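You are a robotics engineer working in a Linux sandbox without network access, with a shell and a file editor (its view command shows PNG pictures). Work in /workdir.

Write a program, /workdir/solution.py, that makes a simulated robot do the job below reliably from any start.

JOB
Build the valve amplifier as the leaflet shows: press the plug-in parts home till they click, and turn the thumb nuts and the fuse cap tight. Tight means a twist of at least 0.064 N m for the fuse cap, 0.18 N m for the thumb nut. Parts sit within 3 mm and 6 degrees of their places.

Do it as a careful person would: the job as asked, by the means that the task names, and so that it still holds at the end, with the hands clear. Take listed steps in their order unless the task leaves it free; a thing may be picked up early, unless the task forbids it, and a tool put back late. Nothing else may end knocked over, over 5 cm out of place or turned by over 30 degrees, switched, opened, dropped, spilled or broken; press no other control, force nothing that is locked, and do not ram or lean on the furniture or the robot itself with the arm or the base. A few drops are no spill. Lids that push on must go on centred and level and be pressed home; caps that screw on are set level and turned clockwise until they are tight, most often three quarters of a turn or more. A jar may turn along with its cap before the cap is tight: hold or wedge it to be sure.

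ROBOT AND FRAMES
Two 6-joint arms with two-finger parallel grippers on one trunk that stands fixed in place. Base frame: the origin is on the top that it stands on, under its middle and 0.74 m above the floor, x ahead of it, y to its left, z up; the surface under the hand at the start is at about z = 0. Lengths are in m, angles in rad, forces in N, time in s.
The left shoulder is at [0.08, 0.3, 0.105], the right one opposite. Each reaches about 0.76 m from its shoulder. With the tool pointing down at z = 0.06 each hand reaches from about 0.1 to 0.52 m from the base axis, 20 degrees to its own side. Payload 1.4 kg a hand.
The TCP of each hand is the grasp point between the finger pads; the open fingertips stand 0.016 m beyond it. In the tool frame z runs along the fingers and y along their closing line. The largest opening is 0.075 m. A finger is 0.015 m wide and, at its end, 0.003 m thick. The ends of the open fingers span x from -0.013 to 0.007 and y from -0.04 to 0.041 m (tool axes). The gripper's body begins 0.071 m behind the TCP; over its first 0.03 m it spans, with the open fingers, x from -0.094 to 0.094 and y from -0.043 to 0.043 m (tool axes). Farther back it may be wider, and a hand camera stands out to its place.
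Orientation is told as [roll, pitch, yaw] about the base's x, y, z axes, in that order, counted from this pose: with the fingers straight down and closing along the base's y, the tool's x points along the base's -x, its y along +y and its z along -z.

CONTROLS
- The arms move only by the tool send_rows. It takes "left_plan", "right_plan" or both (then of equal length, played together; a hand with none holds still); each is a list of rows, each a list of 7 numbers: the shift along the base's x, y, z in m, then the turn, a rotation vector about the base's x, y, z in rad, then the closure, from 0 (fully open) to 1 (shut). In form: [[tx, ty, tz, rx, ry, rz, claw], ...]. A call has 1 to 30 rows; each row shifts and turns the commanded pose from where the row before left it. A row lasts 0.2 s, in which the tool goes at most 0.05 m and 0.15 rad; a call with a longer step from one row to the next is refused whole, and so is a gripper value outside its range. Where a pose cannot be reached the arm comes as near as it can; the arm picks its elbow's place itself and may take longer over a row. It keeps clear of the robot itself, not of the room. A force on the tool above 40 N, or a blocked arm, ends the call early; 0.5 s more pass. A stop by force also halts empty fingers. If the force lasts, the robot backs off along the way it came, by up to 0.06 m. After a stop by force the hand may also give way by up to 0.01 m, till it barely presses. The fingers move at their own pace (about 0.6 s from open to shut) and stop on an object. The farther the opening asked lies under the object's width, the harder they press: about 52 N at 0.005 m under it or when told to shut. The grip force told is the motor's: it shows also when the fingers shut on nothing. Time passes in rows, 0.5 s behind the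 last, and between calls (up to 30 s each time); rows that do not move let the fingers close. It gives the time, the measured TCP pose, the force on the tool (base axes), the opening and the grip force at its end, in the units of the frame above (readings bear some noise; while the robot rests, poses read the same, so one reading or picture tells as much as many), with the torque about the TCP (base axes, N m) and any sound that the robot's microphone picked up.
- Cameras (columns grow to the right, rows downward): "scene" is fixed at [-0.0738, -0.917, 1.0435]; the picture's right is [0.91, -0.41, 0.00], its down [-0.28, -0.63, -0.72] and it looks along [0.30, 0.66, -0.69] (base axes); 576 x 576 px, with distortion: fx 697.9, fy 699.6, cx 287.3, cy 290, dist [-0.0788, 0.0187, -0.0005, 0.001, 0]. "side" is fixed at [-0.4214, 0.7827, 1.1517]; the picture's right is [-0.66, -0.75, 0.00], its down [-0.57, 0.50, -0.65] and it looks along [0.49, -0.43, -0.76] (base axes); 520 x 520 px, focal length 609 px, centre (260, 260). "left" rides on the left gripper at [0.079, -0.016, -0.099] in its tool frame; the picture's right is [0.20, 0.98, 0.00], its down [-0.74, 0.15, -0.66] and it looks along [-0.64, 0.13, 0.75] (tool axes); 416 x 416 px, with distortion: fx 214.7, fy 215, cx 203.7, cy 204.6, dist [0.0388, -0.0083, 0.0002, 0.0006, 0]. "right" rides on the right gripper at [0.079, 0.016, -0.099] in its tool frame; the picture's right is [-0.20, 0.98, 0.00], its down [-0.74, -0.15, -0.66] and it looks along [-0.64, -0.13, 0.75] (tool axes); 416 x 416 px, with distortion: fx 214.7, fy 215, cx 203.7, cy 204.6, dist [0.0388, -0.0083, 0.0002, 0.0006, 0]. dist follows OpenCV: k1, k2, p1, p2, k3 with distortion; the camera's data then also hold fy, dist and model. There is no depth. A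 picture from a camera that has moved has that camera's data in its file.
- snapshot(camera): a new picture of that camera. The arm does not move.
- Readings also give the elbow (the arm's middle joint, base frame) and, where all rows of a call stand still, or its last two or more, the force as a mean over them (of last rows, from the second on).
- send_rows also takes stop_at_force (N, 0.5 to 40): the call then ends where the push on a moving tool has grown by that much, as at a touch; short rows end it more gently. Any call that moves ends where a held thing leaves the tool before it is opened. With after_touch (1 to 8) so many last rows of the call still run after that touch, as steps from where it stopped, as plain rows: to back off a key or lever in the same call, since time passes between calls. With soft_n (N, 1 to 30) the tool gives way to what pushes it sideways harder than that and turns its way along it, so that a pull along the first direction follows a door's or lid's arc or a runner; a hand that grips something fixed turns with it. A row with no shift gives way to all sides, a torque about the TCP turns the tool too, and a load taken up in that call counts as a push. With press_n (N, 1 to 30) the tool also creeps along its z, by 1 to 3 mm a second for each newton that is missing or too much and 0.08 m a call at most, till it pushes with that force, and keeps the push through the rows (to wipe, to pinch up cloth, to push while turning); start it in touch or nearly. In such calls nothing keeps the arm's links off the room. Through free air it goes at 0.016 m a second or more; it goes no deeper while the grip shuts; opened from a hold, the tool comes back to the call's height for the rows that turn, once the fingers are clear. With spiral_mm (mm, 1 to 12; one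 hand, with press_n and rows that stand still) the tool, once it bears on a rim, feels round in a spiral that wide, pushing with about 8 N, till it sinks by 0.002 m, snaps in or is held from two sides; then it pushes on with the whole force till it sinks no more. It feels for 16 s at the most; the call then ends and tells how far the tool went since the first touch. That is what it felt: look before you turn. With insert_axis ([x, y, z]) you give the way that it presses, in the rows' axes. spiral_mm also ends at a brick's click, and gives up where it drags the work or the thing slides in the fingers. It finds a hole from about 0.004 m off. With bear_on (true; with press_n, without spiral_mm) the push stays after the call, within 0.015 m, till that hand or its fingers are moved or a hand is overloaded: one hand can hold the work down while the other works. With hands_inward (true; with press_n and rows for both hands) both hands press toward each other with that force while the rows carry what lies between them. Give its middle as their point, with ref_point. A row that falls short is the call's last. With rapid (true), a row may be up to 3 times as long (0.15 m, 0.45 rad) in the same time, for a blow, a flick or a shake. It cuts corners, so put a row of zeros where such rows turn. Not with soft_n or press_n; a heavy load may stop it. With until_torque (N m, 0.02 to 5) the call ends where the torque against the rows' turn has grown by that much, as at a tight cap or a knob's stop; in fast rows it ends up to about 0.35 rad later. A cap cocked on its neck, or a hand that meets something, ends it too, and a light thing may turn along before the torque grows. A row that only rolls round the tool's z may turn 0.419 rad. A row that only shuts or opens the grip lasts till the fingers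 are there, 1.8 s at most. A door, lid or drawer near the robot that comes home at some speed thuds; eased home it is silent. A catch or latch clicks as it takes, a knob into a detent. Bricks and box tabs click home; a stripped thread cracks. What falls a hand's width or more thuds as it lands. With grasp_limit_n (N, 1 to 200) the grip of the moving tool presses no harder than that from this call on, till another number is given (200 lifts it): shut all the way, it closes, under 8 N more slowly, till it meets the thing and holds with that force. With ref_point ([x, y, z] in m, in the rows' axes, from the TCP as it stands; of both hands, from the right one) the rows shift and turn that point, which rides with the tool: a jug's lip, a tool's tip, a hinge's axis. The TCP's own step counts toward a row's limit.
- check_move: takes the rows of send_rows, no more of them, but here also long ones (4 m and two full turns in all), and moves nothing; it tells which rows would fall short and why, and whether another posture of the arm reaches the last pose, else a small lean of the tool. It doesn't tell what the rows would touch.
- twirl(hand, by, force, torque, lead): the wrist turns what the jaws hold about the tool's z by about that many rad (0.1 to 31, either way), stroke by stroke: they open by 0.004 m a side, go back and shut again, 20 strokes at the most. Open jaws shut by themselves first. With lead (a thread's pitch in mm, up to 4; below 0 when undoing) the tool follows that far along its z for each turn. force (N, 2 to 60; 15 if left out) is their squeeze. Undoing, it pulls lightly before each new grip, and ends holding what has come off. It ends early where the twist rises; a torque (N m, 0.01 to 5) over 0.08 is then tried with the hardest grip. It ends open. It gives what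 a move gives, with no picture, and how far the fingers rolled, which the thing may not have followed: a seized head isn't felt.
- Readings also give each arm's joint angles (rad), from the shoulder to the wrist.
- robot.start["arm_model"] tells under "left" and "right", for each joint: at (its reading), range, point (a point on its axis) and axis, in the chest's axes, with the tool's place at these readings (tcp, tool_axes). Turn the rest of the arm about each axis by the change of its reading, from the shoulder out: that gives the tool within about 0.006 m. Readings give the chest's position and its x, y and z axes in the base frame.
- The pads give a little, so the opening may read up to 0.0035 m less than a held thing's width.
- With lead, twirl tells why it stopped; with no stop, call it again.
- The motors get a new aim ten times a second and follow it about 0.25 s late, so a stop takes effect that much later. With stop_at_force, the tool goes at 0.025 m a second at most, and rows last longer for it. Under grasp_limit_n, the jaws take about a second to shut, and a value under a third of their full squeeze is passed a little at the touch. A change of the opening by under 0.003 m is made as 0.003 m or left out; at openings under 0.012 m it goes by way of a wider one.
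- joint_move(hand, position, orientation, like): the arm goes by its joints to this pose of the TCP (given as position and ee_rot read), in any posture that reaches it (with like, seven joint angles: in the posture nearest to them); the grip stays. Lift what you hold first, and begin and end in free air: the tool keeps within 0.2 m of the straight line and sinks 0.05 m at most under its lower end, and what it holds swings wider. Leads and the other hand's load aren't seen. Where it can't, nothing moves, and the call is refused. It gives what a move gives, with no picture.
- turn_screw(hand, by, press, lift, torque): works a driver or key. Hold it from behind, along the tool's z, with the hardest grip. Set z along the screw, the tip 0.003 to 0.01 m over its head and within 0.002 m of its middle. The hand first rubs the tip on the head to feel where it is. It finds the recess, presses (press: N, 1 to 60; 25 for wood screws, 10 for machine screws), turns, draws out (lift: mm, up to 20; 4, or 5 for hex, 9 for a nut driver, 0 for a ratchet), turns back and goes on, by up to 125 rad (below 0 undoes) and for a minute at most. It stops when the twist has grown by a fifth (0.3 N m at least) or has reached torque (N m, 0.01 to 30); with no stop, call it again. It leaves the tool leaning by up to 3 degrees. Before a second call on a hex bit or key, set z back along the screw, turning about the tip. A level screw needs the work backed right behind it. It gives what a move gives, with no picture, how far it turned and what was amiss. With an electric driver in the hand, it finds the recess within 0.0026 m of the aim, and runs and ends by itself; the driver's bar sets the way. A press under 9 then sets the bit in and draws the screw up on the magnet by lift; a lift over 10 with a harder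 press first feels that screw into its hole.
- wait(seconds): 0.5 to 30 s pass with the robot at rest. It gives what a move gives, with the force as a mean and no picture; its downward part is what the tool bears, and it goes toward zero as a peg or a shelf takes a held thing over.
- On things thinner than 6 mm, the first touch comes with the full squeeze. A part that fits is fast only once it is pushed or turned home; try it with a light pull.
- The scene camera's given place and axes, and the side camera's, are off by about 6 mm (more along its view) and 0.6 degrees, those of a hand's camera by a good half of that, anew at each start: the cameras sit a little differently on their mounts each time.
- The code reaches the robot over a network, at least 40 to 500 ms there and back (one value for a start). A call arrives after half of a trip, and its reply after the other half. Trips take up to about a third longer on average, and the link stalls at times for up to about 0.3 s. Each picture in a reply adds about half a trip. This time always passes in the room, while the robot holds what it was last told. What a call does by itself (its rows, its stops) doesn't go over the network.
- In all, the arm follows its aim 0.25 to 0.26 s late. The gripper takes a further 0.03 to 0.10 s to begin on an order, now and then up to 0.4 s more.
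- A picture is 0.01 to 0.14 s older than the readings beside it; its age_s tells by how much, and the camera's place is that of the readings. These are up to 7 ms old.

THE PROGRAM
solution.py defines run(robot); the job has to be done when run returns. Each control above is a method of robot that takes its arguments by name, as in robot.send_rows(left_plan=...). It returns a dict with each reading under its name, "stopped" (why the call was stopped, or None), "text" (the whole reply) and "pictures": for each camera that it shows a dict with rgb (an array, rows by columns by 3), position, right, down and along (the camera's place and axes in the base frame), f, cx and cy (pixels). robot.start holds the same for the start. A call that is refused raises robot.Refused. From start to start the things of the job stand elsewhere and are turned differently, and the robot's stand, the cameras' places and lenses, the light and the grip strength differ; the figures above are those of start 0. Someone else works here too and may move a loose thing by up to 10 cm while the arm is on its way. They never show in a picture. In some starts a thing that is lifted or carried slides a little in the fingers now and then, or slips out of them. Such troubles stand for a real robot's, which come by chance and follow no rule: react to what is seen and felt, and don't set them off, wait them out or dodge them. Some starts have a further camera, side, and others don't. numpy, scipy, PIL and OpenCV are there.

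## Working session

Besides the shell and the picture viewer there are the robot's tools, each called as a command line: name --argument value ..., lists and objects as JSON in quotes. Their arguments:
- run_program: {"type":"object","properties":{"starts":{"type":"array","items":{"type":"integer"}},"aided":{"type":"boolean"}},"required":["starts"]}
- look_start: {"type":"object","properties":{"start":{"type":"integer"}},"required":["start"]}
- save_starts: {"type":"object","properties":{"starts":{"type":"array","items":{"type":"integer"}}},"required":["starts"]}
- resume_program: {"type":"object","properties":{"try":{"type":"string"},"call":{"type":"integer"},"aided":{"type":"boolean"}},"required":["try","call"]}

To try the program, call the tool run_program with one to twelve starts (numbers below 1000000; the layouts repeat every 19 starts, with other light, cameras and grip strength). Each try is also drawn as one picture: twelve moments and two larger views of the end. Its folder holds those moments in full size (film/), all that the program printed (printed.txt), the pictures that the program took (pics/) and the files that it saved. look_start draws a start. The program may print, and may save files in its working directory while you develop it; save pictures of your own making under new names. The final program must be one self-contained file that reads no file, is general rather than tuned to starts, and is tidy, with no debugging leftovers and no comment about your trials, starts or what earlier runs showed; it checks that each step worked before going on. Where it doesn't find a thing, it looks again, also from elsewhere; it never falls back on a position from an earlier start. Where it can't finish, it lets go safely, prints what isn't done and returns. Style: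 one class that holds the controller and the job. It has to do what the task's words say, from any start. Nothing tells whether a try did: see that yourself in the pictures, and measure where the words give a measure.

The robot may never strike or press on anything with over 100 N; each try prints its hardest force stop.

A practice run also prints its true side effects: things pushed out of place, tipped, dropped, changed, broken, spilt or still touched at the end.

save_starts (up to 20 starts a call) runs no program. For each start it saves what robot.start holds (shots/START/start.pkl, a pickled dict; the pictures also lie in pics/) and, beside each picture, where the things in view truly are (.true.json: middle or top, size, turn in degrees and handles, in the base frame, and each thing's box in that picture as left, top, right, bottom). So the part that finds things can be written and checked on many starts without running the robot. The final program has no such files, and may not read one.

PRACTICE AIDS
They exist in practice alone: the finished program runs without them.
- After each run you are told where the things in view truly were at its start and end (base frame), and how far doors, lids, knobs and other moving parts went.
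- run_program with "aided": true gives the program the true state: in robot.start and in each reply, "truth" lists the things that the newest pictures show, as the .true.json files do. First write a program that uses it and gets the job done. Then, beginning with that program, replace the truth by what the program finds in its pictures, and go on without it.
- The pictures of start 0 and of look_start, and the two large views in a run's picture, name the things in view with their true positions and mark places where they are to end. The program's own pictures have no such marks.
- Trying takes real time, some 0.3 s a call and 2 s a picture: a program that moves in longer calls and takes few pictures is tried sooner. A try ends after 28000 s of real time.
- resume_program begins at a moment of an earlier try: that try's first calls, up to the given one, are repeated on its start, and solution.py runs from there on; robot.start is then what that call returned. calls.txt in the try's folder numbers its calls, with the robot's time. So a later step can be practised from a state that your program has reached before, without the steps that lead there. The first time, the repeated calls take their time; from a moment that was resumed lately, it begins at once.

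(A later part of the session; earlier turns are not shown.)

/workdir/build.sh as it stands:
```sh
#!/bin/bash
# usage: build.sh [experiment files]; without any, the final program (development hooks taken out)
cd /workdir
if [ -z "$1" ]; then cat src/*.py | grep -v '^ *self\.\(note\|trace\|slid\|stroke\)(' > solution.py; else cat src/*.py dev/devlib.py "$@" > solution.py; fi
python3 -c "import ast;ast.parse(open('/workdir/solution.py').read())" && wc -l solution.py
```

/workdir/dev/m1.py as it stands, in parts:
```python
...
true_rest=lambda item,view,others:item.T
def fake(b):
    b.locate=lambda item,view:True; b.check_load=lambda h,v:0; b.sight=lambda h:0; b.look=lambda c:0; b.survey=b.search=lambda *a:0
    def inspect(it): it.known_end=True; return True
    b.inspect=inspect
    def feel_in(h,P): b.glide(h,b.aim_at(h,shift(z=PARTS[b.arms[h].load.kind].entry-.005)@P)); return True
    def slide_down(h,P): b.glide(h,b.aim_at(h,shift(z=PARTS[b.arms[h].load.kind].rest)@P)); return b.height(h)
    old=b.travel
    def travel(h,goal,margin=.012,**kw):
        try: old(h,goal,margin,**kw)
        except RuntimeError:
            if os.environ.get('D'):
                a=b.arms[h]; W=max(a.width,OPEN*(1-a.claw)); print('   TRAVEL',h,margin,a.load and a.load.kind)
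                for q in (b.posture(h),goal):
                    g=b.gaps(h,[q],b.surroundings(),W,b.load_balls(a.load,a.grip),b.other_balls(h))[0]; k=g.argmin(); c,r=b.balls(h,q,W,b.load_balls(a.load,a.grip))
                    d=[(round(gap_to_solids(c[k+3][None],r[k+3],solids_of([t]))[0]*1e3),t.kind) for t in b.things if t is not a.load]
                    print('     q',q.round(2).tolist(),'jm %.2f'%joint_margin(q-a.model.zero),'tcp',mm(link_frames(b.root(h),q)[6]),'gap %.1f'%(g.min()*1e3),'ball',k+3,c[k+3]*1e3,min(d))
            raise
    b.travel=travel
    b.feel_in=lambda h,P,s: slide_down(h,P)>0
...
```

```bash
cd /workdir && cat src/60_handle.py
```

```text
    # ------------------------------------------------------------ taking and passing on

    def rate_lines(self, hand, lines, width, skip=(), slack=False):
        """What speaks against each of these lines of tool poses: tight gaps and joints near their limits.

        A plan keeps a little in reserve; with slack, that is used up.
        """
        q = self.reach(hand, lines)
        room = joint_margin(q - self.arms[hand].model.zero).min(-1)
        rates, some = np.full(len(lines), np.inf), room > (0 if slack else .04)
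        links = [part[:len(LINK_BALLS)] for part in self.other_balls(hand, self.parked)]
        gaps = self.gaps(hand, q[some], self.surroundings(skip), width, other=links, floor=-.006).min(-2)
        crowding = (np.maximum(1 - gaps / .008, 0) ** 2).sum(-1) / 3
        rates[some] = np.where(gaps.min(-1) > -.003 * slack, crowding + 2 * np.maximum(1 - room[some] / .25, 0) ** 2, np.inf)
        return rates

    def plan_pick(self, hand, item, grasps, costs, slack=False):
        """The best way to take a thing from where it is, unlike those that failed: its cost, the grasp and the opening."""
        best, lift = Record(hand=hand, cost=np.inf), LIFT / (1 + slack)
        for T in (miss.T for miss in self.misses if miss.hand == hand):
            costs = costs + 4 * np.exp(-(((item.T @ grasps - T) / [.8, .8, .8, .04]) ** 2).sum((1, 2)))
        for spare, cost in ((.022, 0), (.014, .3), (.008, .9), (.042, 1.)):
            width = min(PARTS[item.kind].width + spare, OPEN)
            back = clear_of_mat(item.T @ grasps, width, item.floor + min(1.5 * MM, item.shape.half[0] / 5))
            held = grasps @ shifts(-Z, back)
            rates = costs + cost + (np.maximum(back - .007, 0) / .005) ** 2
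            skew = abs(held[:, 2, 1])
            fair = np.nonzero((back < .0135) & (width * np.sqrt(1 - skew ** 2) > PARTS[item.kind].width + .034 * skew + .002))[0]
            for some in np.array_split(fair[np.argsort(rates[fair])], len(fair) // 200 + 1):
                some = some[rates[some] < best.cost]
                if len(some):
                    tools = (item.T @ held[some])[:, None]
                    lines = np.concatenate([tools @ shifts(-Z, (0, .015, .045)), shift(z=lift) @ tools], 1)
                    totals = rates[some] + self.rate_lines(hand, lines, width, [item], slack)
                    if totals.min() < best.cost:
                        best = Record(hand=hand, cost=totals.min(), held=held[some[totals.argmin()]], width=width, lift=lift)
        return best

    def rate_place(self, hand, kind, tools, slack=False):
        """What speaks against fitting a part with these poses of the tool, which are given for the part at height zero."""
        spec = PARTS[kind]
        heights = np.linspace(spec.seat, max(spec.over + .014, spec.seat + clearing(kind)), 5)
        lines = shifts(Z, heights) @ tools[..., None, :, :]
        return self.rate_lines(hand, lines.reshape(-1, 5, 4, 4), spec.width + .012, slack=slack).reshape(tools.shape[:-2])

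    def plan_route(self, item, fits):
        """The best way to take a part such that it gets to its place; fits tells what each top grasp costs there."""
        plans = [Record(cost=np.inf)]
        for hand in HANDS:
            if item.T[2, 2] > .7:
                plans.append(self.plan_pick(hand, item, *all_round(item.kind, top_grasps(item.kind)[0], fits[hand])))
            elif lies(item) and PARTS[item.kind].inset:
                grasps, costs = foot_grasps(hand, item.kind)
                plans.append(self.plan_pick(hand, item, grasps, (costs + fits[OTHER[hand]]).min(1)))
        return min(plans, key=lambda plan: plan.cost)

    def close_on(self, hand, item):
        """Shuts the fingers on a part, which centres it between them and turns it square to them."""
        arm, spec = self.arms[hand], PARTS[item.kind]
        self.set_fingers(hand, 0, grasp_limit_n=200)
        if abs(arm.width - spec.width) > .004:
            raise RuntimeError(f"the {hand} hand missed the {item.kind}")
        grip, flat = inverse(self.tool(hand)) @ item.T, np.array([1, 0, 1])
        pinched = -grip[:3, 3] @ grip[:3, 2]
        grip = along(grip[:3, 2] * flat, apply(grip, pinched * Z) * flat, grip[:3, 0] * (flat if item.kind == "guard" else 1))
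        arm.load, arm.grip, arm.taken = item, *[grip @ shift(z=-pinched)] * 2

    def close_in(self, hand, T):
        """Takes the open fingers slowly round a part."""
        done = self.glide(hand, T @ shift(z=-.003), rest=1, stop_at_force=25)
        if done:
            self.settle(hand, T)
        if not done or np.linalg.norm((self.tool(hand) - T)[:3, 3]) > .006:
            raise RuntimeError(f"something is in the way of the {hand} hand")

    def locate(self, item, view):
        """Measures in a close view where a part is; tells whether it is still there."""
        others, doubt, before = self.about(item), .004, centre(item)
        if item.kind == "fuse" and not lies(item):
            rack = next(other for other in others if other.kind == "rack")
            fit = fit_edges(rack, [view], self.about(rack), item.T, [0, 0, .02, .004, .004, .001], (8, 5, 3, 2))
            self.note("rack", item.kind, fit)
            if fit.share < .4:
                return False
            rack.T, item.T, doubt = fit.T, fit.T @ FUSE_IN_RACK, .0005
        elif item.kind != "guard":
            match = refine(item, [view], others)
            self.note("locate", item.kind, (round(match.density, 2), round(match.seen, 2)))
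            if match.density < .2:
                return False
        fit = fit_edges(item, [view], others, pose(None, centre(item)),
                        [0, 0, .1 * (lies(item) or item.kind == "guard"), doubt, doubt, .0005], (8, 5, 3, 2))
        self.note("pick fit", item.kind, fit)
        item.T = fit.T
        # One view leaves the distance open: share what it has found between the part's place and the arm's height.
        ray = unit(centre(item) - view.T[:3, 3])
        weights = ray / np.array([.004, .004, .0015]) ** 2
        item.T = pose(None, ray * np.clip((before - centre(item)) @ weights / (ray @ weights), -.006, .006)) @ item.T
        return item.kind != "guard" or fit.share > .4

    def confirm_rest(self, item, view):
        """Makes sure which way up a short part is, from elsewhere if this view hides some of it.

        Tells whether the hand can go on as planned.
        """
        others = self.about(item)
        plain = match_colours(item, [view], others).seen > .9
        if not plain:
            lookout = self.close_view(pose(None, centre(item)))
            if not lookout:
                return True
            view = self.look_from(*lookout)
            refine(item, [view], others)
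        T, item.known_end = true_rest(item, view, others), True
        if angle_between(T[:3, 2], item.T[:3, 2]) < .4:
            return plain
        self.note("other way up", item.kind, (round(item.T[2, 2]), round(T[2, 2])))
        item.T = T
        return False

    def pick_up(self, item, plan):
        """Takes a part as planned, unless it turns out to rest another way; tells whether it did."""
        hand, arm = plan.hand, self.arms[plan.hand]
        arm.claw = 1 - plan.width / OPEN
        self.misses.append(Record(hand=hand, T=item.T @ plan.held))
        view = self.look_from(hand, self.reach(hand, item.T @ plan.held @ shift(z=-.045)), .012)
        if not self.locate(item, view):
            raise RuntimeError(f"the {item.kind} is not where it was")
        if item.kind in SHORT and not item.known_end and not self.confirm_rest(item, view):
            self.misses.pop()
            return False
        self.close_in(hand, item.T @ plan.held)
        if centre(item)[2] < item.floor + 4.5 * MM:
            self.touch_ground(hand)
        self.close_on(hand, item)
        self.misses.pop()
        self.glide(hand, shift(z=plan.lift) @ self.tool(hand), rest=2)
        self.check_load(hand, self.look(hand))
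        return True

    def touch_ground(self, hand):
        """Lets the fingertips down till they rest on what a thin part lies on."""
        T = self.tool(hand)
        self.lower(hand, shift(z=-T[2, 3]) @ T, T[2, 3] - .006)

    def holds(self, hand):
        arm = self.arms[hand]
        return arm.load is not None and abs(arm.width - PARTS[arm.load.kind].width) < .004

    def check_load(self, hand, view):
        """Measures how the part sits in the fingers, and objects if it has slid or swung in them. Glass shows too faintly."""
        arm, tool = self.arms[hand], self.tool(hand)
        item, pads = arm.load, tool @ shift(z=.008)
        if not self.holds(hand):
            raise RuntimeError(f"the {item.kind} slipped out of the {hand} hand")
        if PARTS[item.kind].glass:
            return

        def fit_from(motion, swing, slide):
            start = thing(item.kind, pads @ motion @ shift(z=-.008) @ arm.taken)
            return fit_edges(start, [view], self.about(item), pads, [.01, swing, .01, slide, .0007, slide], (8, 5, 3, 2))

        fit, slid = fit_from(np.eye(4), .02, .0012), False
        self.note("in hand", item.kind, fit)
        if fit.share < .3:
            fits = [fit_from(motion @ turn(Y, angle * DEG), .1, .003) for angle in range(-60, 61, 15)
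                    for motion in shifts(unit(-tool[2, :3] * [1, 0, 1]), (0, .008, .016))]
            best = max(fits, key=lambda other: other.share * min(other.count, 60))
            gains = [match_colours(thing(item.kind, either.T), [view], self.about(item)).gain for either in (fit, best)]
            if best.share > fit.share + .25 and gains[1] > 1.15 * gains[0] + 120:
                fit, slid = best, True
        item.T, arm.grip = fit.T, inverse(tool) @ fit.T
        if slid:
            raise RuntimeError(f"the {item.kind} has slid in the {hand} hand")

    def plan_meeting(self, giver, grasps, costs):
        """The giver's posture and the taker's grasp for passing a part on in the air, rather over the mat than the work."""
        taker, arm = OTHER[giver], self.arms[giver]
        width, links = PARTS[arm.load.kind].width, len(LINK_BALLS)
        grasps, costs = meeting_grasps(giver, arm.grip, arm.load.kind, grasps, costs)
        some = np.nonzero(np.isfinite(costs))[0]
        q = self.random.uniform(LOWER + .25, UPPER - .25, (60000, 6))
        q[:, 0] = -SIDE[giver] * self.random.uniform(.2, 1.6, len(q))
        tools = link_frames(self.root(giver), q)[:, 6]
        x, y, z = tools[:, :3, 3].T
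        good = (x > .1) & (x < .48) & (abs(y) < .2) & (z > .1) & (z < .33)
        q, tools = q[good], tools[good]
        poses = tools[:, None] @ arm.grip @ grasps[some]
        room = np.minimum(*[joint_margin(self.reach(taker, poses @ shift(z=-back))) for back in (0, .045)])
        room = np.minimum(room, joint_margin(self.reach(giver, tools @ shift(z=-.04)))[:, None])
        far = np.linalg.norm((q - self.posture(giver)) * LEVERS, axis=1)
        aside = gap_to_solids(tools[:, :3, 3] * [1, 1, 0] + .03 * Z, 0, solids_of([self.chassis]), .08)
        rates = costs[some] + (far + 3 * tools[:, 2, 3] - 10 * aside)[:, None] - 2 * np.minimum(room, .35)
        rates[room < .15] = np.inf
        solids, load = self.surroundings(), self.load_balls(arm.load, arm.grip)
        for index in np.argsort(rates, axis=None)[:400]:
            i, k = np.unravel_index(index, rates.shape)
            if np.isinf(rates[i, k]):
                break
            give = self.reach(giver, tools[i] @ shifts(-Z, (0, .04)))
            take = self.reach(taker, poses[i, k] @ shifts(-Z, (0, .045)))
            if self.clearance(giver, give, solids, width, load).min() > .025 < self.clearance(taker, take, solids).min():
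                (a, r), (b, s) = self.balls(giver, give[0]), self.balls(taker, take[0])
                apart = cdist(a, b) - r[:, None] - s
                if min(apart[:links].min(), apart[:, :links].min()) > .035:
                    return q[i], grasps[some[k]]
        raise RuntimeError(f"the hands cannot meet to pass on the {arm.load.kind}")

    def hand_over(self, giver, grasps, costs):
        taker, item = OTHER[giver], self.arms[giver].load
        posture, held = self.plan_meeting(giver, grasps, costs)
        self.park(taker)
        self.travel(giver, posture, rest=1)
        self.check_load(giver, self.look(giver))
        way = self.reach(taker, item.T @ held @ shifts(-Z, (0, .02, .045)))
        for spare in (.04, .034, .028, .022):
            width = min(PARTS[item.kind].width + spare, OPEN)
            if self.clearance(taker, way, self.surroundings(), width, other=self.balls(giver)).min() > .004:
                break
        self.note("spare", item.kind, spare)
        self.arms[taker].claw = 1 - width / OPEN
        self.travel(taker, way[-1], rest=2)
        self.close_in(taker, item.T @ held)
        self.close_on(taker, item)
        self.let_go(giver, self.tool(giver) @ shift(z=-.04))
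        self.check_load(taker, self.look(taker))

    def let_go(self, hand, away, spare=.014):
        arm = self.arms[hand]
        arm.load = None
        self.set_fingers(hand, min(arm.width + spare, OPEN))
        self.glide(hand, away)

    def plan_spot(self, hand, tilt, fits):
        """The tool's pose that sets the held part down, tipped by tilt, on a free spot of the mat, or None.

        With fits, it is a spot from which the part gets on best.
        """
        arm = self.arms[hand]
        kind = arm.load.kind
        width, balls, solids = PARTS[kind].width + .014, balls_of(arm.load), self.surroundings()
        holds = tipped(kind, tilt) @ spins(kind) @ inverse(arm.grip)
        holds = holds[(holds[:, 2, 2] < -.5) & (abs(holds[:, 2, 1]) < .4)]
        if not len(holds):
            return None
        sunk = clear_of_mat(holds, width)
        holds = shifts(Z, sunk) @ holds
        spots = self.mat_grid(.02, 0, .08).reshape(-1, 3)
        apart = cdist(spots, [ROOT[hand], ROOT[OTHER[hand]], .1 * Z])
        spots = spots[(spots[:, 0] < .45) & (apart[:, 0] < .55) & (apart.min(1) > .2)]
        spots = np.array([planar(x, y, self.random.uniform(0, 2 * np.pi)) for x, y, _ in spots])
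        poses = spots @ tipped(kind, 0)
        centres = balls[:, :3] @ poses[:, :3, :3].transpose(0, 2, 1) + poses[:, None, :3, 3]
        rim = (np.diff(TABLE, axis=0) / 2 - abs(centres[..., :2] - self.room.T[:2, 3] - TABLE.mean(0))).min(2)
        room = np.minimum(gap_to_solids(centres, balls[:, 3], solids, .06), rim - .045).min(1)
        best = Record(cost=np.inf, T=None)
        for count, k in enumerate(np.argsort(self.random.random(len(poses)) * .06 - room)[:300]):
            if best.cost < 1.5 + count / 40:
                break
            if room[k] > .012:
                tools = (spots[k] @ holds)[:, None]
                lines = np.concatenate([shifts(Z, (0, .015, .04)) @ tools, tools @ shift(z=-.04)], 1)
                rates = self.rate_lines(hand, lines, width) + ((sunk - sunk.min()) / (1.5 * MM)) ** 2
                if rates.min() < best.cost:
                    cost = rates.min() + 20 * (.06 - room[k]) + (self.plan_route(thing(kind, poses[k]), fits).cost if fits else 0)
                    if cost < best.cost:
                        best = Record(cost=cost, T=tools[rates.argmin(), 0])
        self.note("spot", kind, (round(best.cost, 1), count, round(tilt / DEG)))
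        return best.T

    def set_down(self, hand, fits=None):
        """Puts the held part on the mat as it rests best; where the grasp does not allow that, tipped as little as can be."""
        item = self.arms[hand].load
        self.park(OTHER[hand])
        tilts = np.array([0, 20, -20, 35, -35, 48, -48] + [90, -90, 180, 150, -150] * (item.kind != "guard")) * DEG
        options = itertools.product(tilts, (fits, None) if fits else (None,))
        T = next((T for option in options for T in [self.plan_spot(hand, *option)] if T is not None), None)
        if T is None:
            raise RuntimeError(f"no room on the mat for the {item.kind}")
        self.travel(hand, self.reach(hand, shift(z=.04) @ T))
        if self.glide(hand, T, pace=.2, rest=1, stop_at_force=20):
            self.settle(hand, T, tries=1)
        if self.tool(hand)[2, 3] > T[2, 3] + .022:
            raise RuntimeError(f"the {item.kind} does not get down to the mat")
        rest = at_rest(item)
        self.let_go(hand, self.tool(hand) @ shift(z=-.04))
        item.T, item.floor = rest, 0.
        item.known_end &= item.kind not in SHORT

    def relay(self, item, fits):
        """Moves a part to a spot from which it gets to its place; a short one that has fallen over is stood up on the way."""
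        for slack in (False, True):
            self.parked = {hand: (ASIDE if slack and self.is_clear(hand, [ASIDE[hand]], .03) else PARKED)[hand] for hand in HANDS}
            plan = min((self.plan_pick(hand, item, *any_grasps(item), slack) for hand in HANDS), key=lambda plan: plan.cost)
            self.note("relay", item.kind, (plan.hand, round(plan.cost, 1)))
            if plan.cost < (np.inf if slack else 4):
                fallen = item.T[2, 2] < .7 and not PARTS[item.kind].inset
                if not self.pick_up(item, plan):
                    return None
                if fallen:
                    self.hand_over(plan.hand, *top_grasps(item.kind))
                    item.stood_up = True
                return self.set_down(OTHER[plan.hand] if fallen else plan.hand, fits)
        raise RuntimeError(f"no hand gets hold of the {item.kind}")

    def fetch(self, kind, place):
        """Gets a part into a hand that can fit it, and gives that hand."""
        grasps, costs = top_grasps(kind)
        for arm in self.arms.values():
            arm.trim = np.eye(4)
        for slack in (False, True):
            fits = {hand: costs + self.rate_place(hand, kind, place @ spins(kind)[:, None] @ grasps, slack).min(0) for hand in HANDS}
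            least = min(fit.min() for fit in fits.values())
            if np.isfinite(least):
                break
        else:
            raise RuntimeError(f"no hand has room at the {kind}'s place")
        self.note("fits", kind, {hand: (int(fit.argmin()), round(fit.min(), 1)) for hand, fit in fits.items()})
        for moves in range(10):
            self.parked = PARKED
            if not self.loose(kind):
                self.survey()
            if not self.loose(kind):
                raise RuntimeError(f"no {kind} is to be seen")
            plan, item = min(((self.plan_route(item, fits), item) for item in self.loose(kind)), key=lambda pair: pair[0].cost)
            self.in_work = item
            self.note("route", kind, (getattr(plan, "hand", None), round(plan.cost, 1)))
            unsure = lies(item) and PARTS[kind].inset and not item.known_end
            if unsure and self.inspect(item):
                continue
            passing = lies(item)
            if unsure or plan.cost > least + 3 + moves:
                self.relay(item, fits)
            elif self.pick_up(item, plan):
                if passing:
                    self.hand_over(plan.hand, grasps, fits[OTHER[plan.hand]])
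                return OTHER[plan.hand] if passing else plan.hand
        raise RuntimeError(f"the {kind} does not get into a fitting grasp")
```

```bash
cd /workdir && cat src/70_fit.py src/80_job.py; cat dev/devlib.py dev/xlib.py dev/x14.py; cat lg.sh
```

```text
    # ------------------------------------------------------------ fitting

    def sight(self, hand):
        """Looks, and trims the arm's place so that the chassis is where the camera sees it."""
        view, arm = self.look(hand), self.arms[hand]
        fit = fit_edges(self.chassis, [view], self.about(self.chassis), view.T, [.005] * 3 + [.0012] * 3, (5, 3, 2, 2))
        self.note("sight", hand, fit)
        if fit.share > .45:
            correction = self.chassis.T @ inverse(fit.T)
            arm.trim, view.T = correction @ arm.trim, correction @ view.T
            self.read(self.reply)
        return view

    def aim_at(self, hand, seat):
        """The tool's pose, nearest to its present one, that puts the held part at this pose."""
        arm = self.arms[hand]
        side = arm.load.T[:3, 0]
        if arm.load.kind == "guard":
            side = seat[:3, 0] * np.sign(seat[:3, 0] @ side)
        return along(seat[:3, 2], seat[:3, 3], side) @ inverse(arm.grip)

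    def height(self, hand):
        """The height of the held part's foot, or of the empty hand's TCP."""
        return (self.arms[hand].load.T if self.arms[hand].load else self.tool(hand))[2, 3]

    def bring(self, hand, place, whim):
        """Takes the held part to hover over its place, turned so that the hand has room all the way down; whim varies that turn."""
        arm = self.arms[hand]
        kind = arm.load.kind
        tools = place @ spins(kind, 90) @ inverse(arm.grip)
        rates, tools = self.rate_place(hand, kind, tools, slack=True), shift(z=PARTS[kind].over + .014) @ tools
        rates += .1 * abs(np.nan_to_num(self.reach(hand, tools)[:, 5])) + whim * self.random.random(len(rates))
        self.note("bring", kind, round(rates.min(), 1))
        if np.isinf(rates.min()):
            raise RuntimeError(f"the {hand} hand has no room at the {kind}'s place")
        self.park(OTHER[hand])
        self.travel(hand, self.reach(hand, tools[rates.argmin()]), rest=2)
        for hover in (.008, .004):
            self.check_load(hand, self.sight(hand))
            T = self.aim_at(hand, shift(z=PARTS[kind].over + hover) @ place)
            self.glide(hand, T, pace=.4, rest=1)
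        self.settle(hand, T, arm.grip[2, 3], .5 * MM)

    def lower(self, hand, T, floor):
        """Lets the held part down till it bears on something or its foot is at floor, and gives its height.

        T is the tool's pose with the foot at height zero.
        """
        goal = self.height(hand)
        while goal > floor and self.height(hand) < goal + 2.3 * MM:
            goal -= 2 * MM
            if not self.drive(hand, [self.reach_or_fail(hand, shift(z=goal) @ T)], pace=.15, rest=1, touch=True):
                break
        return self.height(hand)

    def rub(self, hand, place, ahead, sweep):
        """Slides the held part to and fro on what it bears on, lane by lane; tells whether it got lower."""
        arm, T, level = self.arms[hand], self.aim_at(hand, place), self.height(hand)
        across, pulls, give = np.cross(Z, ahead), [2., 2.], 1.6 * MM
        for count, lane in enumerate((0, .2, -.2, -.4, 0, .4, .6, .2, -.3, -.6, -.8, -.4, .4, .8, 1, -1)):
            spot = sweep * ((-1) ** count * (1 + count / 24) * ahead + lane * across)
            way = unit(spot - (arm.load.T - place)[:3, 3] * [1, 1, 0])
            self.bear(hand, pose(None, spot + level * Z) @ T, pulls[count % 2] * way - 10 * Z, pace=.2)
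            end = (arm.load.T - place)[:3, 3]
            self.slid(count, pulls[count % 2], end @ ahead, end @ across, end[2] - level)
            if np.linalg.norm(end[:2]) > sweep + .009:
                break
            pulls[count % 2] = np.clip(pulls[count % 2] + 300 * (spot - end) @ way, 0, 8)
            if end[2] < level - give and not self.clicked:
                if self.slide_down(hand, place) < level - 2.5 * MM or self.is_down(hand):
                    return True
                give = level - end[2] + .6 * MM       # it was the arm that gave
            if self.clicked:
                return True
        return False

    def is_down(self, hand):
        return self.clicked or self.height(hand) < PARTS[self.arms[hand].load.kind].rest + .003

    def slide_down(self, hand, place):
        """Takes a part that has entered its place down till it bears on something, and gives its height."""
        T, spec = self.aim_at(hand, place), PARTS[self.arms[hand].load.kind]
        if spec.rest + .009 < self.height(hand) and spec.over == spec.entry:
            self.glide(hand, shift(z=spec.rest + .006) @ T, rest=1, stop_at_force=25)
        return self.lower(hand, T, spec.rest - .009)

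    def feel_in(self, hand, place, attempt):
        """Sets the held part down beside the mouth of its place and works it in; tells whether it got down."""
        T, spec = self.aim_at(hand, place), PARTS[self.arms[hand].load.kind]
        ahead = unit(T[:3, 0] * [1, 1, 0])
        beside, deep = pose(None, -spec.sweep * ahead) @ T, spec.entry - (.009 if spec.glass else .0035)
        self.glide(hand, shift(z=(spec.over if spec.glass else spec.entry) + .003) @ beside, pace=.3, rest=1)
        entered = self.lower(hand, beside, deep - .003) < deep
        self.trace(hand, "set down", place)
        if entered:
            self.slide_down(hand, place)
        for count, way in enumerate((ahead, np.cross(Z, ahead), -np.cross(Z, ahead), -ahead)):
            if ((entered and not attempt) or count or self.clicked) and self.is_down(hand):
                return True
            if not self.rub(hand, place, way, spec.sweep * (1 + attempt / 4)):
                return False
            self.trace(hand, "lower", place)
        return self.is_down(hand)

    def press(self, hand, T, forces, tip):
        """Bears down ever harder with the point tip beyond the TCP, till something clicks; T is the tool's pose at no height."""
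        for force in forces:
            if not self.clicked and self.arms[hand].force[2] < 32:
                self.bear(hand, shift(z=self.tool(hand)[2, 3] - T[2, 3]) @ T, -force * Z, tip)
                self.trace(hand, "press %d" % force, T)
        return self.clicked

    def release(self, hand, place):
        """Eases off, lets the part go where it is, and lifts the hand clear of it."""
        item = self.arms[hand].load
        self.drive(hand, [self.posture(hand)], pace=.3)
        item.T, item.fitted = along(Z, place[:3, 3] + PARTS[item.kind].seat * Z, item.T[:3, 0]), True
        self.let_go(hand, shift(z=clearing(item.kind)) @ self.tool(hand), .012)

    def withdraw(self, hand):
        """Eases off and lifts the held part out of its place."""
        self.drive(hand, [self.posture(hand)], pace=.3)
        rise = PARTS[self.arms[hand].load.kind].over + .012 - self.height(hand)
        self.glide(hand, shift(z=max(rise, .006)) @ self.tool(hand), pace=.3, rest=1)

    def insert(self, hand, place):
        """Puts the held part into its place, presses it home if it is a plug-in part, and lets it go."""
        arm = self.arms[hand]
        item, spec = arm.load, PARTS[arm.load.kind]
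        for attempt in range(3):
            self.bring(hand, place, .3 * attempt)
            self.clicked = False
            down = self.feel_in(hand, place, attempt)
            self.trace(hand, "felt %s" % down, place)
            there = (down or spec.glass) and np.linalg.norm((item.T - place)[:2, 3]) < .008
            if there and spec.fix == "press":
                self.press(hand, self.aim_at(hand, place), (12, 18, 23, 28, 32, 36), inverse(self.tool(hand)) @ item.T[:, 3])
            if self.clicked or (there and not spec.glass):
                return self.release(hand, place)
            self.withdraw(hand)
        raise RuntimeError(f"the {item.kind} does not go into its place")

    def push_home(self, item, place):
        """Presses with both fingertips on the top of a part that has not clicked yet."""
        spec, top = PARTS[item.kind], 2 * item.shape.middle[2]
        leans = np.array([0, -8, -15, 8, 16]) * DEG
        tools = (place @ turns()[:, None] @ np.array([grasp(spec.seat + top, lean, .016) for lean in leans])).reshape(-1, 4, 4)
        width = .5 * spec.width
        rates = [self.rate_lines(hand, shifts(Z, (-.004, .02)) @ tools[:, None], width, [item]) + np.tile(4 * abs(leans), 24) for hand in HANDS]
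        if np.isinf(np.min(rates)):
            raise RuntimeError(f"no hand has room to press the {item.kind}")
        side, k = np.unravel_index(np.argmin(rates), np.shape(rates))
        hand, T = HANDS[side], tools[k]
        self.park(OTHER[hand])
        self.set_fingers(hand, width)
        self.travel(hand, self.reach(hand, shift(z=.02) @ T), rest=2)
        self.sight(hand)
        self.glide(hand, shift(z=.008) @ T, rest=1)
        self.settle(hand, shift(z=.008) @ T, .016)
        self.lower(hand, shift(z=-T[2, 3]) @ T, T[2, 3] - .012)
        self.press(hand, T, (15, 21, 27, 32, 36, 40), [0, 0, .016, 1])
        self.drive(hand, [self.posture(hand)], pace=.3)
        self.glide(hand, shift(z=.02) @ T)
        if not self.clicked:
            raise RuntimeError(f"the {item.kind} does not click home")

    def plan_strokes(self, item, place):
        """The hand and its poses on the longest clear stroke clockwise round a nut or cap at height zero."""
        spec, best = PARTS[item.kind], Record(cost=np.inf)
        grasps, costs = top_grasps(item.kind)
        for hand, (held, cost) in itertools.product(HANDS, zip(grasps, costs)):
            tools = place @ turns(72)[::-1] @ held
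            rates = self.rate_lines(hand, shifts(Z, (spec.seat, spec.seat + .008)) @ tools[:, None], spec.width + .012, [item])
            roll = self.reach(hand, shift(z=spec.seat) @ tools)[:, 5]
            good = (rates < 2) & (abs(np.roll(roll, -1) - roll) < .5)
            for first in np.nonzero(good & ~np.roll(good, 1))[0]:
                some = (first + np.arange(np.argmin(np.roll(good, -first)))) % 72
                total = 60 / len(some) + cost / 2 + rates[some].mean()
                if total < best.cost:
                    best = Record(cost=total, hand=hand, tools=tools[some], lean=held)
        if np.isinf(best.cost):
            raise RuntimeError(f"no hand has room to turn the {item.kind}")
        return best

    def twist(self, hand, tools, thread, pace):
        """Turns the hand through these poses; tells whether it met the twist asked for, which may show as slipping fingers."""
        for some in np.array_split(tools, len(tools) // 25 + 1):
            done = self.drive(hand, self.reach(hand, some), pace=pace, touch=True, until_torque=thread.torque)
            if not done or self.arms[hand].torque[2] > thread.torque + .05:
                return True
        return False

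    def tighten(self, item, place):
        """Turns a nut or cap clockwise, stroke by stroke, till it has twice withstood more than the twist asked for."""
        spec, plan = PARTS[item.kind], self.plan_strokes(item, place)
        hand, arm, thread = plan.hand, self.arms[plan.hand], THREADS[item.kind]
        self.note("strokes", hand, (5 * len(plan.tools), tw(plan.lean)))
        self.park(OTHER[hand])
        arm.claw = 1 - (spec.width + .012) / OPEN
        self.travel(hand, self.reach(hand, self.leant(hand, shift(z=spec.rest + .022) @ plan.tools[0])), rest=2)
        self.sight(hand)
        self.close_in(hand, shift(z=spec.rest) @ plan.tools[0])
        turned, stops = 0., 0
        while True:
            tools = shift(z=max(spec.rest - turned / (2 * np.pi) * thread.pitch, spec.seat)) @ plan.tools
            self.set_fingers(hand, 0, grasp_limit_n=thread.squeeze)
            if abs(arm.width - spec.width) > .003:
                raise RuntimeError(f"the {hand} hand misses the {item.kind} that it is to turn")
            met = self.twist(hand, tools[1:11] if stops else tools[1:], thread, .5 if stops else 1)
            steps = int(np.argmax(tools[:, :3, 0] @ self.tool(hand)[:3, 0]))
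            self.stroke(hand, item, not met, steps * 5, tools[steps])
            if abs(arm.width - spec.width) > .003:
                raise RuntimeError(f"the {hand} hand slipped off the {item.kind}")
            turned, stops = turned + steps * 5 * DEG, (stops + 1) * met
            self.drive(hand, [self.reach(hand, tools[steps])], pace=.5)
            self.set_fingers(hand, spec.width + .012)
            if stops == 2 or turned > 2 * np.pi * ((spec.rest - spec.seat) / thread.pitch + 4):
                break
            self.drive(hand, self.reach(hand, tools[steps::-1]), rest=1)
            self.settle(hand, tools[0], tries=1)
        self.glide(hand, self.leant(hand, shift(z=spec.rest + .022) @ plan.tools[steps]))
        if stops < 2:
            raise RuntimeError(f"the {item.kind} does not get tight")
    # ------------------------------------------------------------ the job

    def do_step(self, kind, number):
        """Fits one part; where an earlier attempt has got it into its place, only makes it fast."""
        place = self.chassis.T @ shift(*PARTS[kind].places[number])
        item = self.fitted.get((kind, number))
        if item is None:
            hand = self.fetch(kind, place)
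            item = self.arms[hand].load
            self.insert(hand, place)
            self.fitted[kind, number] = item
        if PARTS[kind].fix == "screw":
            self.tighten(item, place)
        elif PARTS[kind].fix == "press" and not self.clicked:
            self.push_home(item, place)

    def free_hands(self):
        """Brings both arms back from whatever they were at: empty fingers draw back, and a held part is set down."""
        self.reply = self.read(self.robot.wait(seconds=1))
        for hand, arm in self.arms.items():
            if not self.holds(hand):
                arm.load = None
                if arm.claw == 1:
                    self.set_fingers(hand, min(arm.width + .014, OPEN))
                back = self.reach(hand, self.tool(hand) @ shifts(-Z, (.015, .03)))
                if not self.is_clear(hand, [self.posture(hand)], .02) and joint_margin(back).min() > 0:
                    self.drive(hand, back, pace=.5)
        for hand, arm in self.arms.items():
            if arm.load:
                self.set_down(hand)

    def recover(self):
        """Frees the hands, and looks for the part that they were at."""
        self.free_hands()
        if self.in_work is not None and not self.in_work.fitted:
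            self.search(self.in_work)
        self.in_work = None

    def persist(self, action, *arguments, attempts=10):
        """Tries something again and again, with a recovery after each failure."""
        for attempt in range(attempts):
            try:
                if attempt:
                    self.recover()
                return action(*arguments)
            except Exception as trouble:
                self.note("TROUBLE", "", trouble)
                print(f"Trouble: {trouble}.")
        raise RuntimeError("too many failures")
< truncated lines 273-284 >
...arguments in ((self.free_hands, ()), (self.park, ("left",)), (self.park, ("right",))):
            try:
                action(*arguments)
            except Exception as trouble:
                print(f"Trouble: {trouble}.")


def run(robot):
    Builder(robot).run()

# ======== development only
import pickle, time, json
np.set_printoptions(precision=1, suppress=True, linewidth=200)
class Spy:
    def __init__(s, robot):
        s._r = robot; s.Refused=getattr(robot,'Refused',KeyError); s.start = robot.start; s.calls = []; s.n = 0; s.last = robot.start; s.f = open('calls_log.txt', 'w')
    def __getattr__(s, name):
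        f = getattr(s._r, name)
        def g(**kw):
            o = f(**kw); s.n += 1; s.last = o
            opts = {k: (v if not k.endswith('_plan') else len(v)) for k, v in kw.items()}
            extra = [l for l in o.get('text', '').split('\n') if not l.startswith(('left', 'right', 'chest', 't:'))]
            odd=[l for l in extra if name!='snapshot' and not l.startswith(('stops so far','heard: snap')) and 'torque grew' not in l and l.strip()]
            if odd: log('   TEXT n',s.n,name,str(odd)[:300])
            print(s.n, 't=%s' % o.get('t'), name, opts, o.get('stopped'), extra if name != 'snapshot' else '', file=s.f, flush=True)
            return o
        return g
LOG = open('log.txt', 'w')
def log(*a): print(*a, file=LOG, flush=True)
def mm(T): return (np.asarray(T)[:3, 3] * 1e3).round(1)
def tw(T): d = to_twist(T); return np.r_[d[:3] / DEG, d[3:] * 1e3].round(1)
class Stream:
    def __init__(s, name): s.f = open(name, 'wb'); s.n = 0
    def append(s, d): pickle.dump(d, s.f); s.f.flush(); s.n += 1
    def __len__(s): return s.n
class Dev(Builder):
    reply = None
    def __init__(s, robot):
        s.views = Stream('views.pkl'); s.lags = []; s.truth = robot.start.get('truth'); s.tag = ''
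        super().__init__(Spy(robot)); s.reply = robot.start
    def look(s, camera):
        v = super().look(camera); o = s.robot.last; s.truth = o.get('truth')
        s.views.append(dict(tag=s.tag, n=s.robot.n, camera=camera, rgb=o['pictures'][camera]['rgb'], lens=vars(v.lens), T=v.T, mat=v.mat, mask=np.packbits(v.mask), truth=s.truth,
                            arms={h: dict(motor=a.motor, way=a.way, width=a.width, tool=s.tool(h), grip=a.grip, load=a.load and a.load.kind, mount=a.model.mount) for h, a in s.arms.items()},
                            things=[(t.kind, t.T) for t in s.things]))
        return v
    def drive(s, hand, *legs, **kw):
        a = s.arms[hand]; m0, w0 = a.motor, a.way; r = super().drive(hand, *legs, **kw)
        s.lags.append(dict(hand=hand, m0=m0, w0=w0, m1=a.motor, w1=a.way, done=r, n=s.robot.n, err=legs[-1][-1] - s.posture(hand), load=a.load and a.load.kind, F=a.force, M=a.torque, kw=kw)); return r
    def save(s):
        pickle.dump(dict(lags=s.lags), open('dev.pkl', 'wb'))
    def state(s):
        return dict(arms={h: {**vars(a), 'model': vars(a.model), 'load': [id(t) for t in s.things].index(id(a.load)) if a.load else None} for h, a in s.arms.items()},
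                    things=[{k: v for k, v in vars(t).items() if k not in ('shape','rivals')} for t in s.things], fitted={k:[id(t) for t in s.things].index(id(v)) for k,v in s.fitted.items()}, cameras=s.cameras, mats=s.mats, lenses={k: vars(l) for k, l in s.lenses.items()})
    def checkpoint(s, name):
        pickle.dump(s.state(), open(f'state_{name}.pkl', 'wb')); log('CHECKPOINT', name, 'call', s.robot.n)
    def restore(s, path):
        d = pickle.load(open(path, 'rb')); s.things = [Record(**{'fitted':False,'known_end':False,'gain':0,'rivals':[],'floor':0.,'stood_up':False,**t}, shape=SHAPES[t['kind']]) for t in d['things']]; s.cameras = d['cameras']; s.lenses = {k: Record(**l) for k, l in d['lenses'].items()}
        s.chassis = [t for t in s.things if t.kind == 'chassis'][0]; s.room = [t for t in s.things if t.kind == 'room'][0]; s.mats = d.get('mats', s.mats)
        s.fitted={k:s.things[i] for k,i in d.get('fitted',{}).items()}
        for h, a in d['arms'].items():
            s.arms[h] = Record(**{**a, 'model': Record(**a['model']), 'load': None if a['load'] is None else s.things[a['load']]})
def guarded(b, f):
    import traceback
    t = time.time()
    try: f(b)
    except Exception: traceback.print_exc(); log(traceback.format_exc())
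    finally: b.save(); print('wall %.0f cpu %.0f calls %d pics %d' % (time.time() - t, time.process_time(), b.robot.n, len(b.views)))
def _note(s, what, kind, fit):
    if what=='blob': return log('  blob', kind.grid[kind.cells].mean(0)[:2]*1e3, int(kind.area*1e6), fit and (fit.kind, int(fit.gain), round(float(fit.T[2,2]))))
    if what=='TROUBLE':
        import traceback; return log('TROUBLE n',s.robot.n,fit,[f.name for f in traceback.extract_tb(fit.__traceback__)][1:])
    if not hasattr(fit,'motion'): return log('  ', what, kind, fit)
    log('  ', what, kind, tw(fit.motion), '%.2f' % fit.share, fit.count)
def _trace(s, hand, what, place, peek=False):
    a = s.arms[hand]; r = s.reply; t = None
    if not a.load: return log(what,'n',s.robot.n,'z %.1f'%(s.height(hand)*1e3),'F',a.force,'clicked',s.clicked)
    if what.startswith('press'): place=s.place
    s.place=place
    if peek and a.load and s.truth is not None and hasattr(s, 'F'):
        if s.robot.last.get('truth') is None or 'pictures' not in s.robot.last or not s.robot.last['pictures']: s.look(hand)
        t = truth_of(s, a.load.kind, centre(a.load))
    p = apply(inverse(s.chassis.T), place[:3, 3]) * [1, 1, 0] * 1e3
    log(what, 'n', s.robot.n, 'mid', apply(inverse(s.chassis.T), centre(a.load)) * 1e3 - p if a.load else '', 'TR', t and (t[1] - p, t[5], t[7]), 'F', a.force, 'M', np.round(a.torque * 100), 'w %.1f' % (a.width * 1e3),
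        [l[:200] for l in r['text'].split('\n') if not l.startswith(('left', 'right', 'chest', 't:'))] or '')
Dev.note = _note; Dev.trace = _trace
def _slid(s, count, pull, x, y, z): print('[%.1fN %.1f %.1f %.1f]' % (pull, x * 1e3, y * 1e3, z * 1e3), end='', file=LOG, flush=True)
Dev.slid = _slid
def _stroke(s, hand, item, done, deg, T):
    a=s.arms[hand]; r=s.reply; log('   stroke',deg,'done',done,'err',tw(inverse(T)@s.tool(hand)),'F',a.force,'M',np.round(a.torque*100),'w %.1f'%(a.width*1e3),r['stopped'] or '',[l for l in r['text'].split('\n') if l.startswith('heard')] or '')
Dev.stroke=_stroke
NAMES={'ceramic fuse':'fuse','output transformer':'transformer','valve guard':'guard','rectifier valve':'rectifier','screening can':'can','fluted knob':'knob','thumb nut':'nut'}
def truth_things(b,start):
    tr=json.load(open(f'/workdir/shots/{start}/pics/000_scene.true.json'))['things']; c=tr[0]
    F=b.chassis.T@inverse(planar(*c['centre'][:2],c['yaw']*DEG)); b.F=F; out=[]
    for t in tr[1:]:
        k=NAMES.get(t['name'],t['name']); s=SHAPES[k]
        T=pose(None,t['centre'])@turn(Z,t['yaw']*DEG)
        if t['tilt']>45: T=T@turn(Y,np.pi/2)
        out.append(thing(k,F@T@shift(*-s.middle)))
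    return out
def truth_of(b,kind,near):
    L=[t for t in (b.truth or []) if NAMES.get(t['name'],t['name'])==kind]
    if not L: return None
    t=min(L,key=lambda t:np.linalg.norm(apply(b.F,t['centre'])-near)); c=b.truth[0]
    C=inverse(planar(*c['centre'][:2],c['yaw']*DEG)) if 'chassis' in c['name'] else inverse(b.chassis.T)@b.F
    return 'truth in chassis',apply(C,t['centre'])*1e3,'world',apply(b.F,t['centre'])*1e3,'tilt',t['tilt'],'yaw',t['yaw'],t.get('foot_top_z')
def rolls(T,h,n=24,tilts=(0,)):
    return np.array([T@turn(Z,a)@shift(z=h)@turn(Y,t*DEG)@DOWN for t in tilts for a in np.arange(n)*2*np.pi/n])
def choose(b,hand,poses,lift,width,skip,rollpref=0):
    steps=np.array([[shift(z=z)@T for z in np.linspace(.005,lift,4)] for T in poses]); q=b.reach(hand,steps)
    gap=b.clearance(hand,q,b.surroundings(skip),width,None,b.balls(OTHER[hand])).min(1)
    sc=np.minimum(gap,.012)+.004*np.minimum(joint_margin(q).min(1),.2)-.001*abs(np.nan_to_num(q[:,0,5])-rollpref)
    k=int(np.argmax(sc))
    if gap[k]<.001: raise RuntimeError('no grasp')
    return poses[k]
def st(b,hand,tag,T=None):
    a=b.arms[hand]; r=b.reply
    log(tag,'n',b.robot.n,'tool',mm(inverse(b.chassis.T)@b.tool(hand)) if T is None else ('err',tw(inverse(T)@b.tool(hand))),'F',a.force,'M',np.round(a.torque*100),'w %.1f'%(a.width*1e3),'g',r[hand+'_grip_force'],
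        [l[:250] for l in r['text'].split('\n') if not l.startswith(('left','right','chest','t:'))] or '')
def pick_up(b,hand,it,h,force,lift=.06,w=None):
    b.tag='pick '+it.kind; w=w or min(OPEN,2*it.shape.half[0]+.025)
    G=choose(b,hand,rolls(it.T,h),lift,w,[it]); b.arms[hand].claw=1-w/OPEN
    b.travel(hand,b.reach(hand,shift(z=lift)@G),rest=2); v=b.look(hand)
    f=fit_edges(it,[v],b.about(it),it.T,[0,0,0,.005,.005,.001],(10,6,3,2)); log('fit',it.kind,tw(f.motion),'%.2f'%f.share,f.count)
    G=f.T@inverse(it.T)@G; it.T=f.T
    b.glide(hand,G,rest=1); st(b,hand,'at',G); b.settle(hand,G); st(b,hand,'settled',G); b.look(hand)
    b.set_fingers(hand,0,grasp_limit_n=force); st(b,hand,'shut',G); a=b.arms[hand]; a.load=it; a.grip=inverse(b.tool(hand))@it.T; log('grip',tw(a.grip@inverse(DOWN@shift(z=-h))))
    a.grip=DOWN@shift(z=-h); b.glide(hand,shift(z=lift)@G,rest=2); st(b,hand,'lifted'); in_hand(b,hand)
    if b.reply['stopped']: raise RuntimeError('lost')
def in_hand(b,hand,v=None):
    a=b.arms[hand]; v=v or b.look(hand); T=b.tool(hand)
    f=fit_edges(a.load,[v],b.about(a.load),T,[.01,.03,0,.002,.001,.001],(8,5,3,2)); log('in hand',tw(f.motion),'%.2f'%f.share,f.count,'model',apply(inverse(b.chassis.T),centre(a.load))*1e3,'world',centre(a.load)*1e3,truth_of(b,a.load.kind,centre(a.load)))
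    return f
def sight(b,hand):
    v=b.look(hand); f=fit_edges(b.chassis,[v],b.about(b.chassis),v.T,[.01]*3+[.002]*3,(5,3,2,2)); a=b.arms[hand]
    M=b.chassis.T@inverse(f.T); T=b.tool(hand); log('sight',tw(inverse(T)@M@T),'%.2f'%f.share,f.count); a.trim=M@a.trim; v.T=M@v.T; b.read(b.reply); return v
def hover(b,hand,S,up,rollpref=0):
    a=b.arms[hand]; it=a.load; b.tag='place '+it.kind; h=a.grip[2,3]
    G=choose(b,hand,rolls(S,h),up,a.width+.012,[it],rollpref); b.travel(hand,b.reach(hand,shift(z=up+.008)@G)); b.glide(hand,shift(z=up)@G,rest=2)
    in_hand(b,hand,sight(b,hand)); b.settle(hand,shift(z=up)@G); st(b,hand,'hover',shift(z=up)@G); return G
def let_go(b,hand,up=.035):
    a=b.arms[hand]; it=a.load; b.set_fingers(hand,min(OPEN,a.width+.014)); a.load=None; st(b,hand,'opened')
    T=shift(z=up)@b.tool(hand); b.glide(hand,T,rest=2); st(b,hand,'away',T); b.look(hand); log(truth_of(b,it.kind,centre(it))); a.trim=np.eye(4)
def find(b,kind,k=0): return [t for t in b.things if t.kind==kind][k]
def spot(b,x,y,z): return b.chassis.T@shift(x*MM,y*MM,z*MM)
def lying_truth(b,start):
    P=truth_things(b,start)
    for t in P:
        if abs(t.T[2,2])<.5:
            c=centre(t); ax=t.T[:3,2]
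            if 'valve' in t.kind: ax=-t.T[:3,1]
            if t.kind=='capacitor': ax=-ax
            t.T=along(ax,c,Z)@shift(*-t.shape.middle)
    return P
def near(b,kind,x,y): return min([t for t in b.things if t.kind==kind],key=lambda t:np.hypot(*(centre(t)[:2]-[x,y])))
def place_of(b,kind,k): return b.chassis.T@shift(*PARTS[kind].places[k])

def setup16(b):
    b.restore('/workdir/runs/006_start16/state_cal.pkl'); b.things+=lying_truth(b,16)
    b.things+=[thing('leaflet',shift(.58,-.07,0)@turn(Y,.4)),thing('rack',planar(.3475,.245,np.pi/2))]
def scan(b,h,P,span=4,step=.8):
    a=b.arms[h]; K=PARTS[a.load.kind]; b.check_load(h,b.sight(h)); b.glide(h,b.aim_at(h,shift(z=K.entry+.004)@P),rest=1); b.check_load(h,b.sight(h)); b.trace(h,'above',P)
    T0=b.aim_at(h,shift(z=K.entry+.004)@P); c=np.zeros(3); last=None
    for ax in (0,1):
        u=unit(T0[:3,ax]*[1,1,0]); res=[]; good=[]
        for d in np.arange(-span,span+.01,step):
            T=shift(*(c+u*d*MM))@T0; b.glide(h,T,rest=1); b.settle(h,T,a.grip[2,3],.4*MM,1); p0=(a.load.T-P)[:3,3]
            b.glide(h,shift(z=-.008)@b.tool(h),pace=.15,rest=1,touch=True); p=(a.load.T-P)[:3,3]; dz=(b.height(h)-K.entry)*1e3
            res.append('%.1f,%.1f:%.1f'%(p0@u*1e3,p0@np.cross(Z,u)*1e3,dz)); good.append((dz,p0@u))
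            b.glide(h,shift(z=K.entry+.004-b.height(h))@b.tool(h))
        log('scan',ax,' '.join(res)); g=np.array(good); m=g[:,0]<g[:,0].min()+1.2; c=c+u*g[m,1].mean()
    T=shift(*c)@T0; b.glide(h,T,rest=1); b.settle(h,T,a.grip[2,3],.4*MM,2); b.look(h); b.trace(h,'best',P)
def press_test(b,h,P,zs=(3,1,-2,-5,-8,-11)):
    a=b.arms[h]; it=a.load; K=PARTS[it.kind]; T=shift(z=-b.height(h))@b.tool(h)
    for z in zs:
        ok=b.glide(h,shift(z=K.seat+z*MM)@T,pace=.2,rest=2,touch=True); b.trace(h,'press %.0f'%z,P)
        if not ok or 'heard' in b.reply['text']: break
    b.glide(h,shift(z=b.height(h))@T,rest=1); b.let_go(h,shift(z=.05)@b.tool(h)); b.look(h); log(truth_of(b,it.kind,centre(it))); a.trim=np.eye(4)
def sweep(b,h,G,a0,a1,z0,z1,**kw):
    n=int(abs(a1-a0)/.15)+1
    P=np.array([shift(z=z0+(z1-z0)*k/n)@G@turn(Z,a0+(a1-a0)*k/n) for k in range(1,n+1)]); q=b.reach(h,P); assert (joint_margin(q-b.arms[h].model.zero)>0).all(),q
    r=b.drive(h,q,**kw); return r
def tr(b,h,it): b.look(h); t=truth_of(b,it.kind,centre(it)); log('   ',t and (t[1],t[5],t[7],t[8]))
import os
def start_no(): 
    c=os.getcwd(); return int(c.split('start')[-1]) if 'start' in c else int(os.environ.get('ST',0))
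def setF(b,robot):
    c=(robot.start.get('truth') or [None])[0]
    if c: b.F=b.chassis.T@inverse(planar(*c['centre'][:2],c['yaw']*DEG))
def step(b,kind,k):
    log('=====',kind,k,'t',b.reply['t']); b.tag=kind; b.checkpoint('%s%d'%(kind.replace(' ',''),k))
    try: b.do_step(kind,k)
    except RuntimeError as e:
        log('TROUBLE',e); print(kind,k,e)
        if 'where it was' not in str(e): raise
        b.do_step(kind,k)
    if hasattr(b,'F'): tr(b,min(HANDS,key=lambda h:np.linalg.norm(b.tool(h)[:3,3]-centre(b.fitted[kind,k]))),b.fitted[kind,k])

_step=Builder.do_step
def do_step(b,kind,k):
    log('=====',kind,k,'t',b.robot.last.get('t') or b.reply['t']); b.tag=kind
    if not os.path.exists('state_%s%d.pkl'%(kind.replace(' ',''),k)): b.checkpoint('%s%d'%(kind.replace(' ',''),k))
    _step(b,kind,k)
    if hasattr(b,'F'): tr(b,min(HANDS,key=lambda h:np.linalg.norm(b.tool(h)[:3,3]-centre(b.fitted[kind,k]))),b.fitted[kind,k])
_survey=Builder.survey
def survey(b):
    first=not hasattr(b,'surveyed'); b.surveyed=1; b.tag='survey'
    if first: setF(b,b.robot)
    V=_survey(b); log('SURVEY',{k:b.surplus(k) for k in PARTS if b.surplus(k)})
    if first: b.checkpoint('survey')
    return V
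Dev.do_step=do_step; Dev.survey=survey
def job(b): b.run(); print('fitted',len(b.fitted))
def run(robot): guarded(Dev(robot), job)
#!/bin/bash
# lg.sh NNN_startS [width]: the log from the survey's end on
sed -n '/CHECKPOINT survey/,$p' /workdir/runs/$1*/log.txt | grep -v "^   blob\|^  blob" | sed "s/array//g; s/np.float64//g; s/np.float32//g; s/  */ /g; s/[][(),']//g; s/tool err//; s/truth in chassis/TR/" | cut -c1-${2:-200}
```

```bash
cd /workdir && sed -n 44,75p src/80_job.py; sed -i 's/^def fake(b):/def fake(b):\n    b.confirm_rest=lambda item,view:True/' dev/m1.py && ./build.sh dev/xlib.py dev/x14.py && (D=1 timeout 570 dev/m1.sh $(seq 0 18)) | cut -c1-260
```

```text
                    self.recover()
                return action(*arguments)
            except Exception as trouble:
                self.note("TROUBLE", "", trouble)
                print(f"Trouble: {trouble}.")
        raise RuntimeError("too many failures")

    def run(self):
        steps = list(STEPS)
        try:
            for action in (self.find_chassis, self.calibrate, self.survey):
                self.persist(action)
            while steps:
                self.persist(self.do_step, *steps[0])
                steps.pop(0)
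        except RuntimeError:
            print("Not done:", ", ".join(f"{kind} {number + 1}" for kind, number in steps))
        for action, arguments in ((self.free_hands, ()), (self.park, ("left",)), (self.park, ("right",))):
            try:
                action(*arguments)
            except Exception as trouble:
                print(f"Trouble: {trouble}.")


def run(robot):
    Builder(robot).run()
2548 solution.py
0 750s cpu 28 RRRR output valve1 fit1.1 route4.6 bring[(0.3)];R guard0 fit2.0 route5.6 bring[(2.6)]; nut2 fit2.6 route3.6 bring[(1.8)] l80@-15;
1 690s cpu 26 R capacitor0 fit0.6 route4.2 bring[(1.5)];R
2 811s cpu 32 RRR_22RR_28RR
3 861s cpu 35 RRRRRRRR
4 905s cpu 38 RRRRRR_28RR_34RRR_22R
5 760s cpu 29 RRRRRRR knob1 fit1.1 route4.1 bring[(0.2)];
6 704s cpu 37 RRR
7 665s cpu 23 RR knob0 fit4.3 route4.3 bring[(3.0)];
8 833s cpu 34 RRR_22 input valve0 fit0.6 route4.1 bring[(1.2)];R_28R(output valve 9.4)(output valve 9.0)RRR
9 883s cpu 34 RRR_28RR_22R_22RRRRR knob1 fit2.7 route2.7 bring[(1.5)];
10 844s cpu 37 RRR_28R_28R_28RRRRR
11 682s cpu 33 RR(input valve inf)(input valve 6.0)
12 840s cpu 37 RRR_28R_28RRRRR nut3 fit1.6 route bring[] !!no nut is to be seen[fetch];R
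13 684s cpu 29 RR
14 679s cpu 30 RRR(knob inf)
15 688s cpu 33 R transformer1 fit2.8 route2.8 bring[(0.8)]; nut1 fit2.7 route2.7 bring[(0.8)] r75@-15;R
16 663s cpu 16 R output valve1 fit1.1 route5.0 bring[(0.6)];
17 683s cpu 24 RR rectifier0 fit1.3 route4.4 bring[(0.0)];R
18 758s cpu 17 RRRR output valve1 fit0.8 route4.4 bring[(0.6)];R
```

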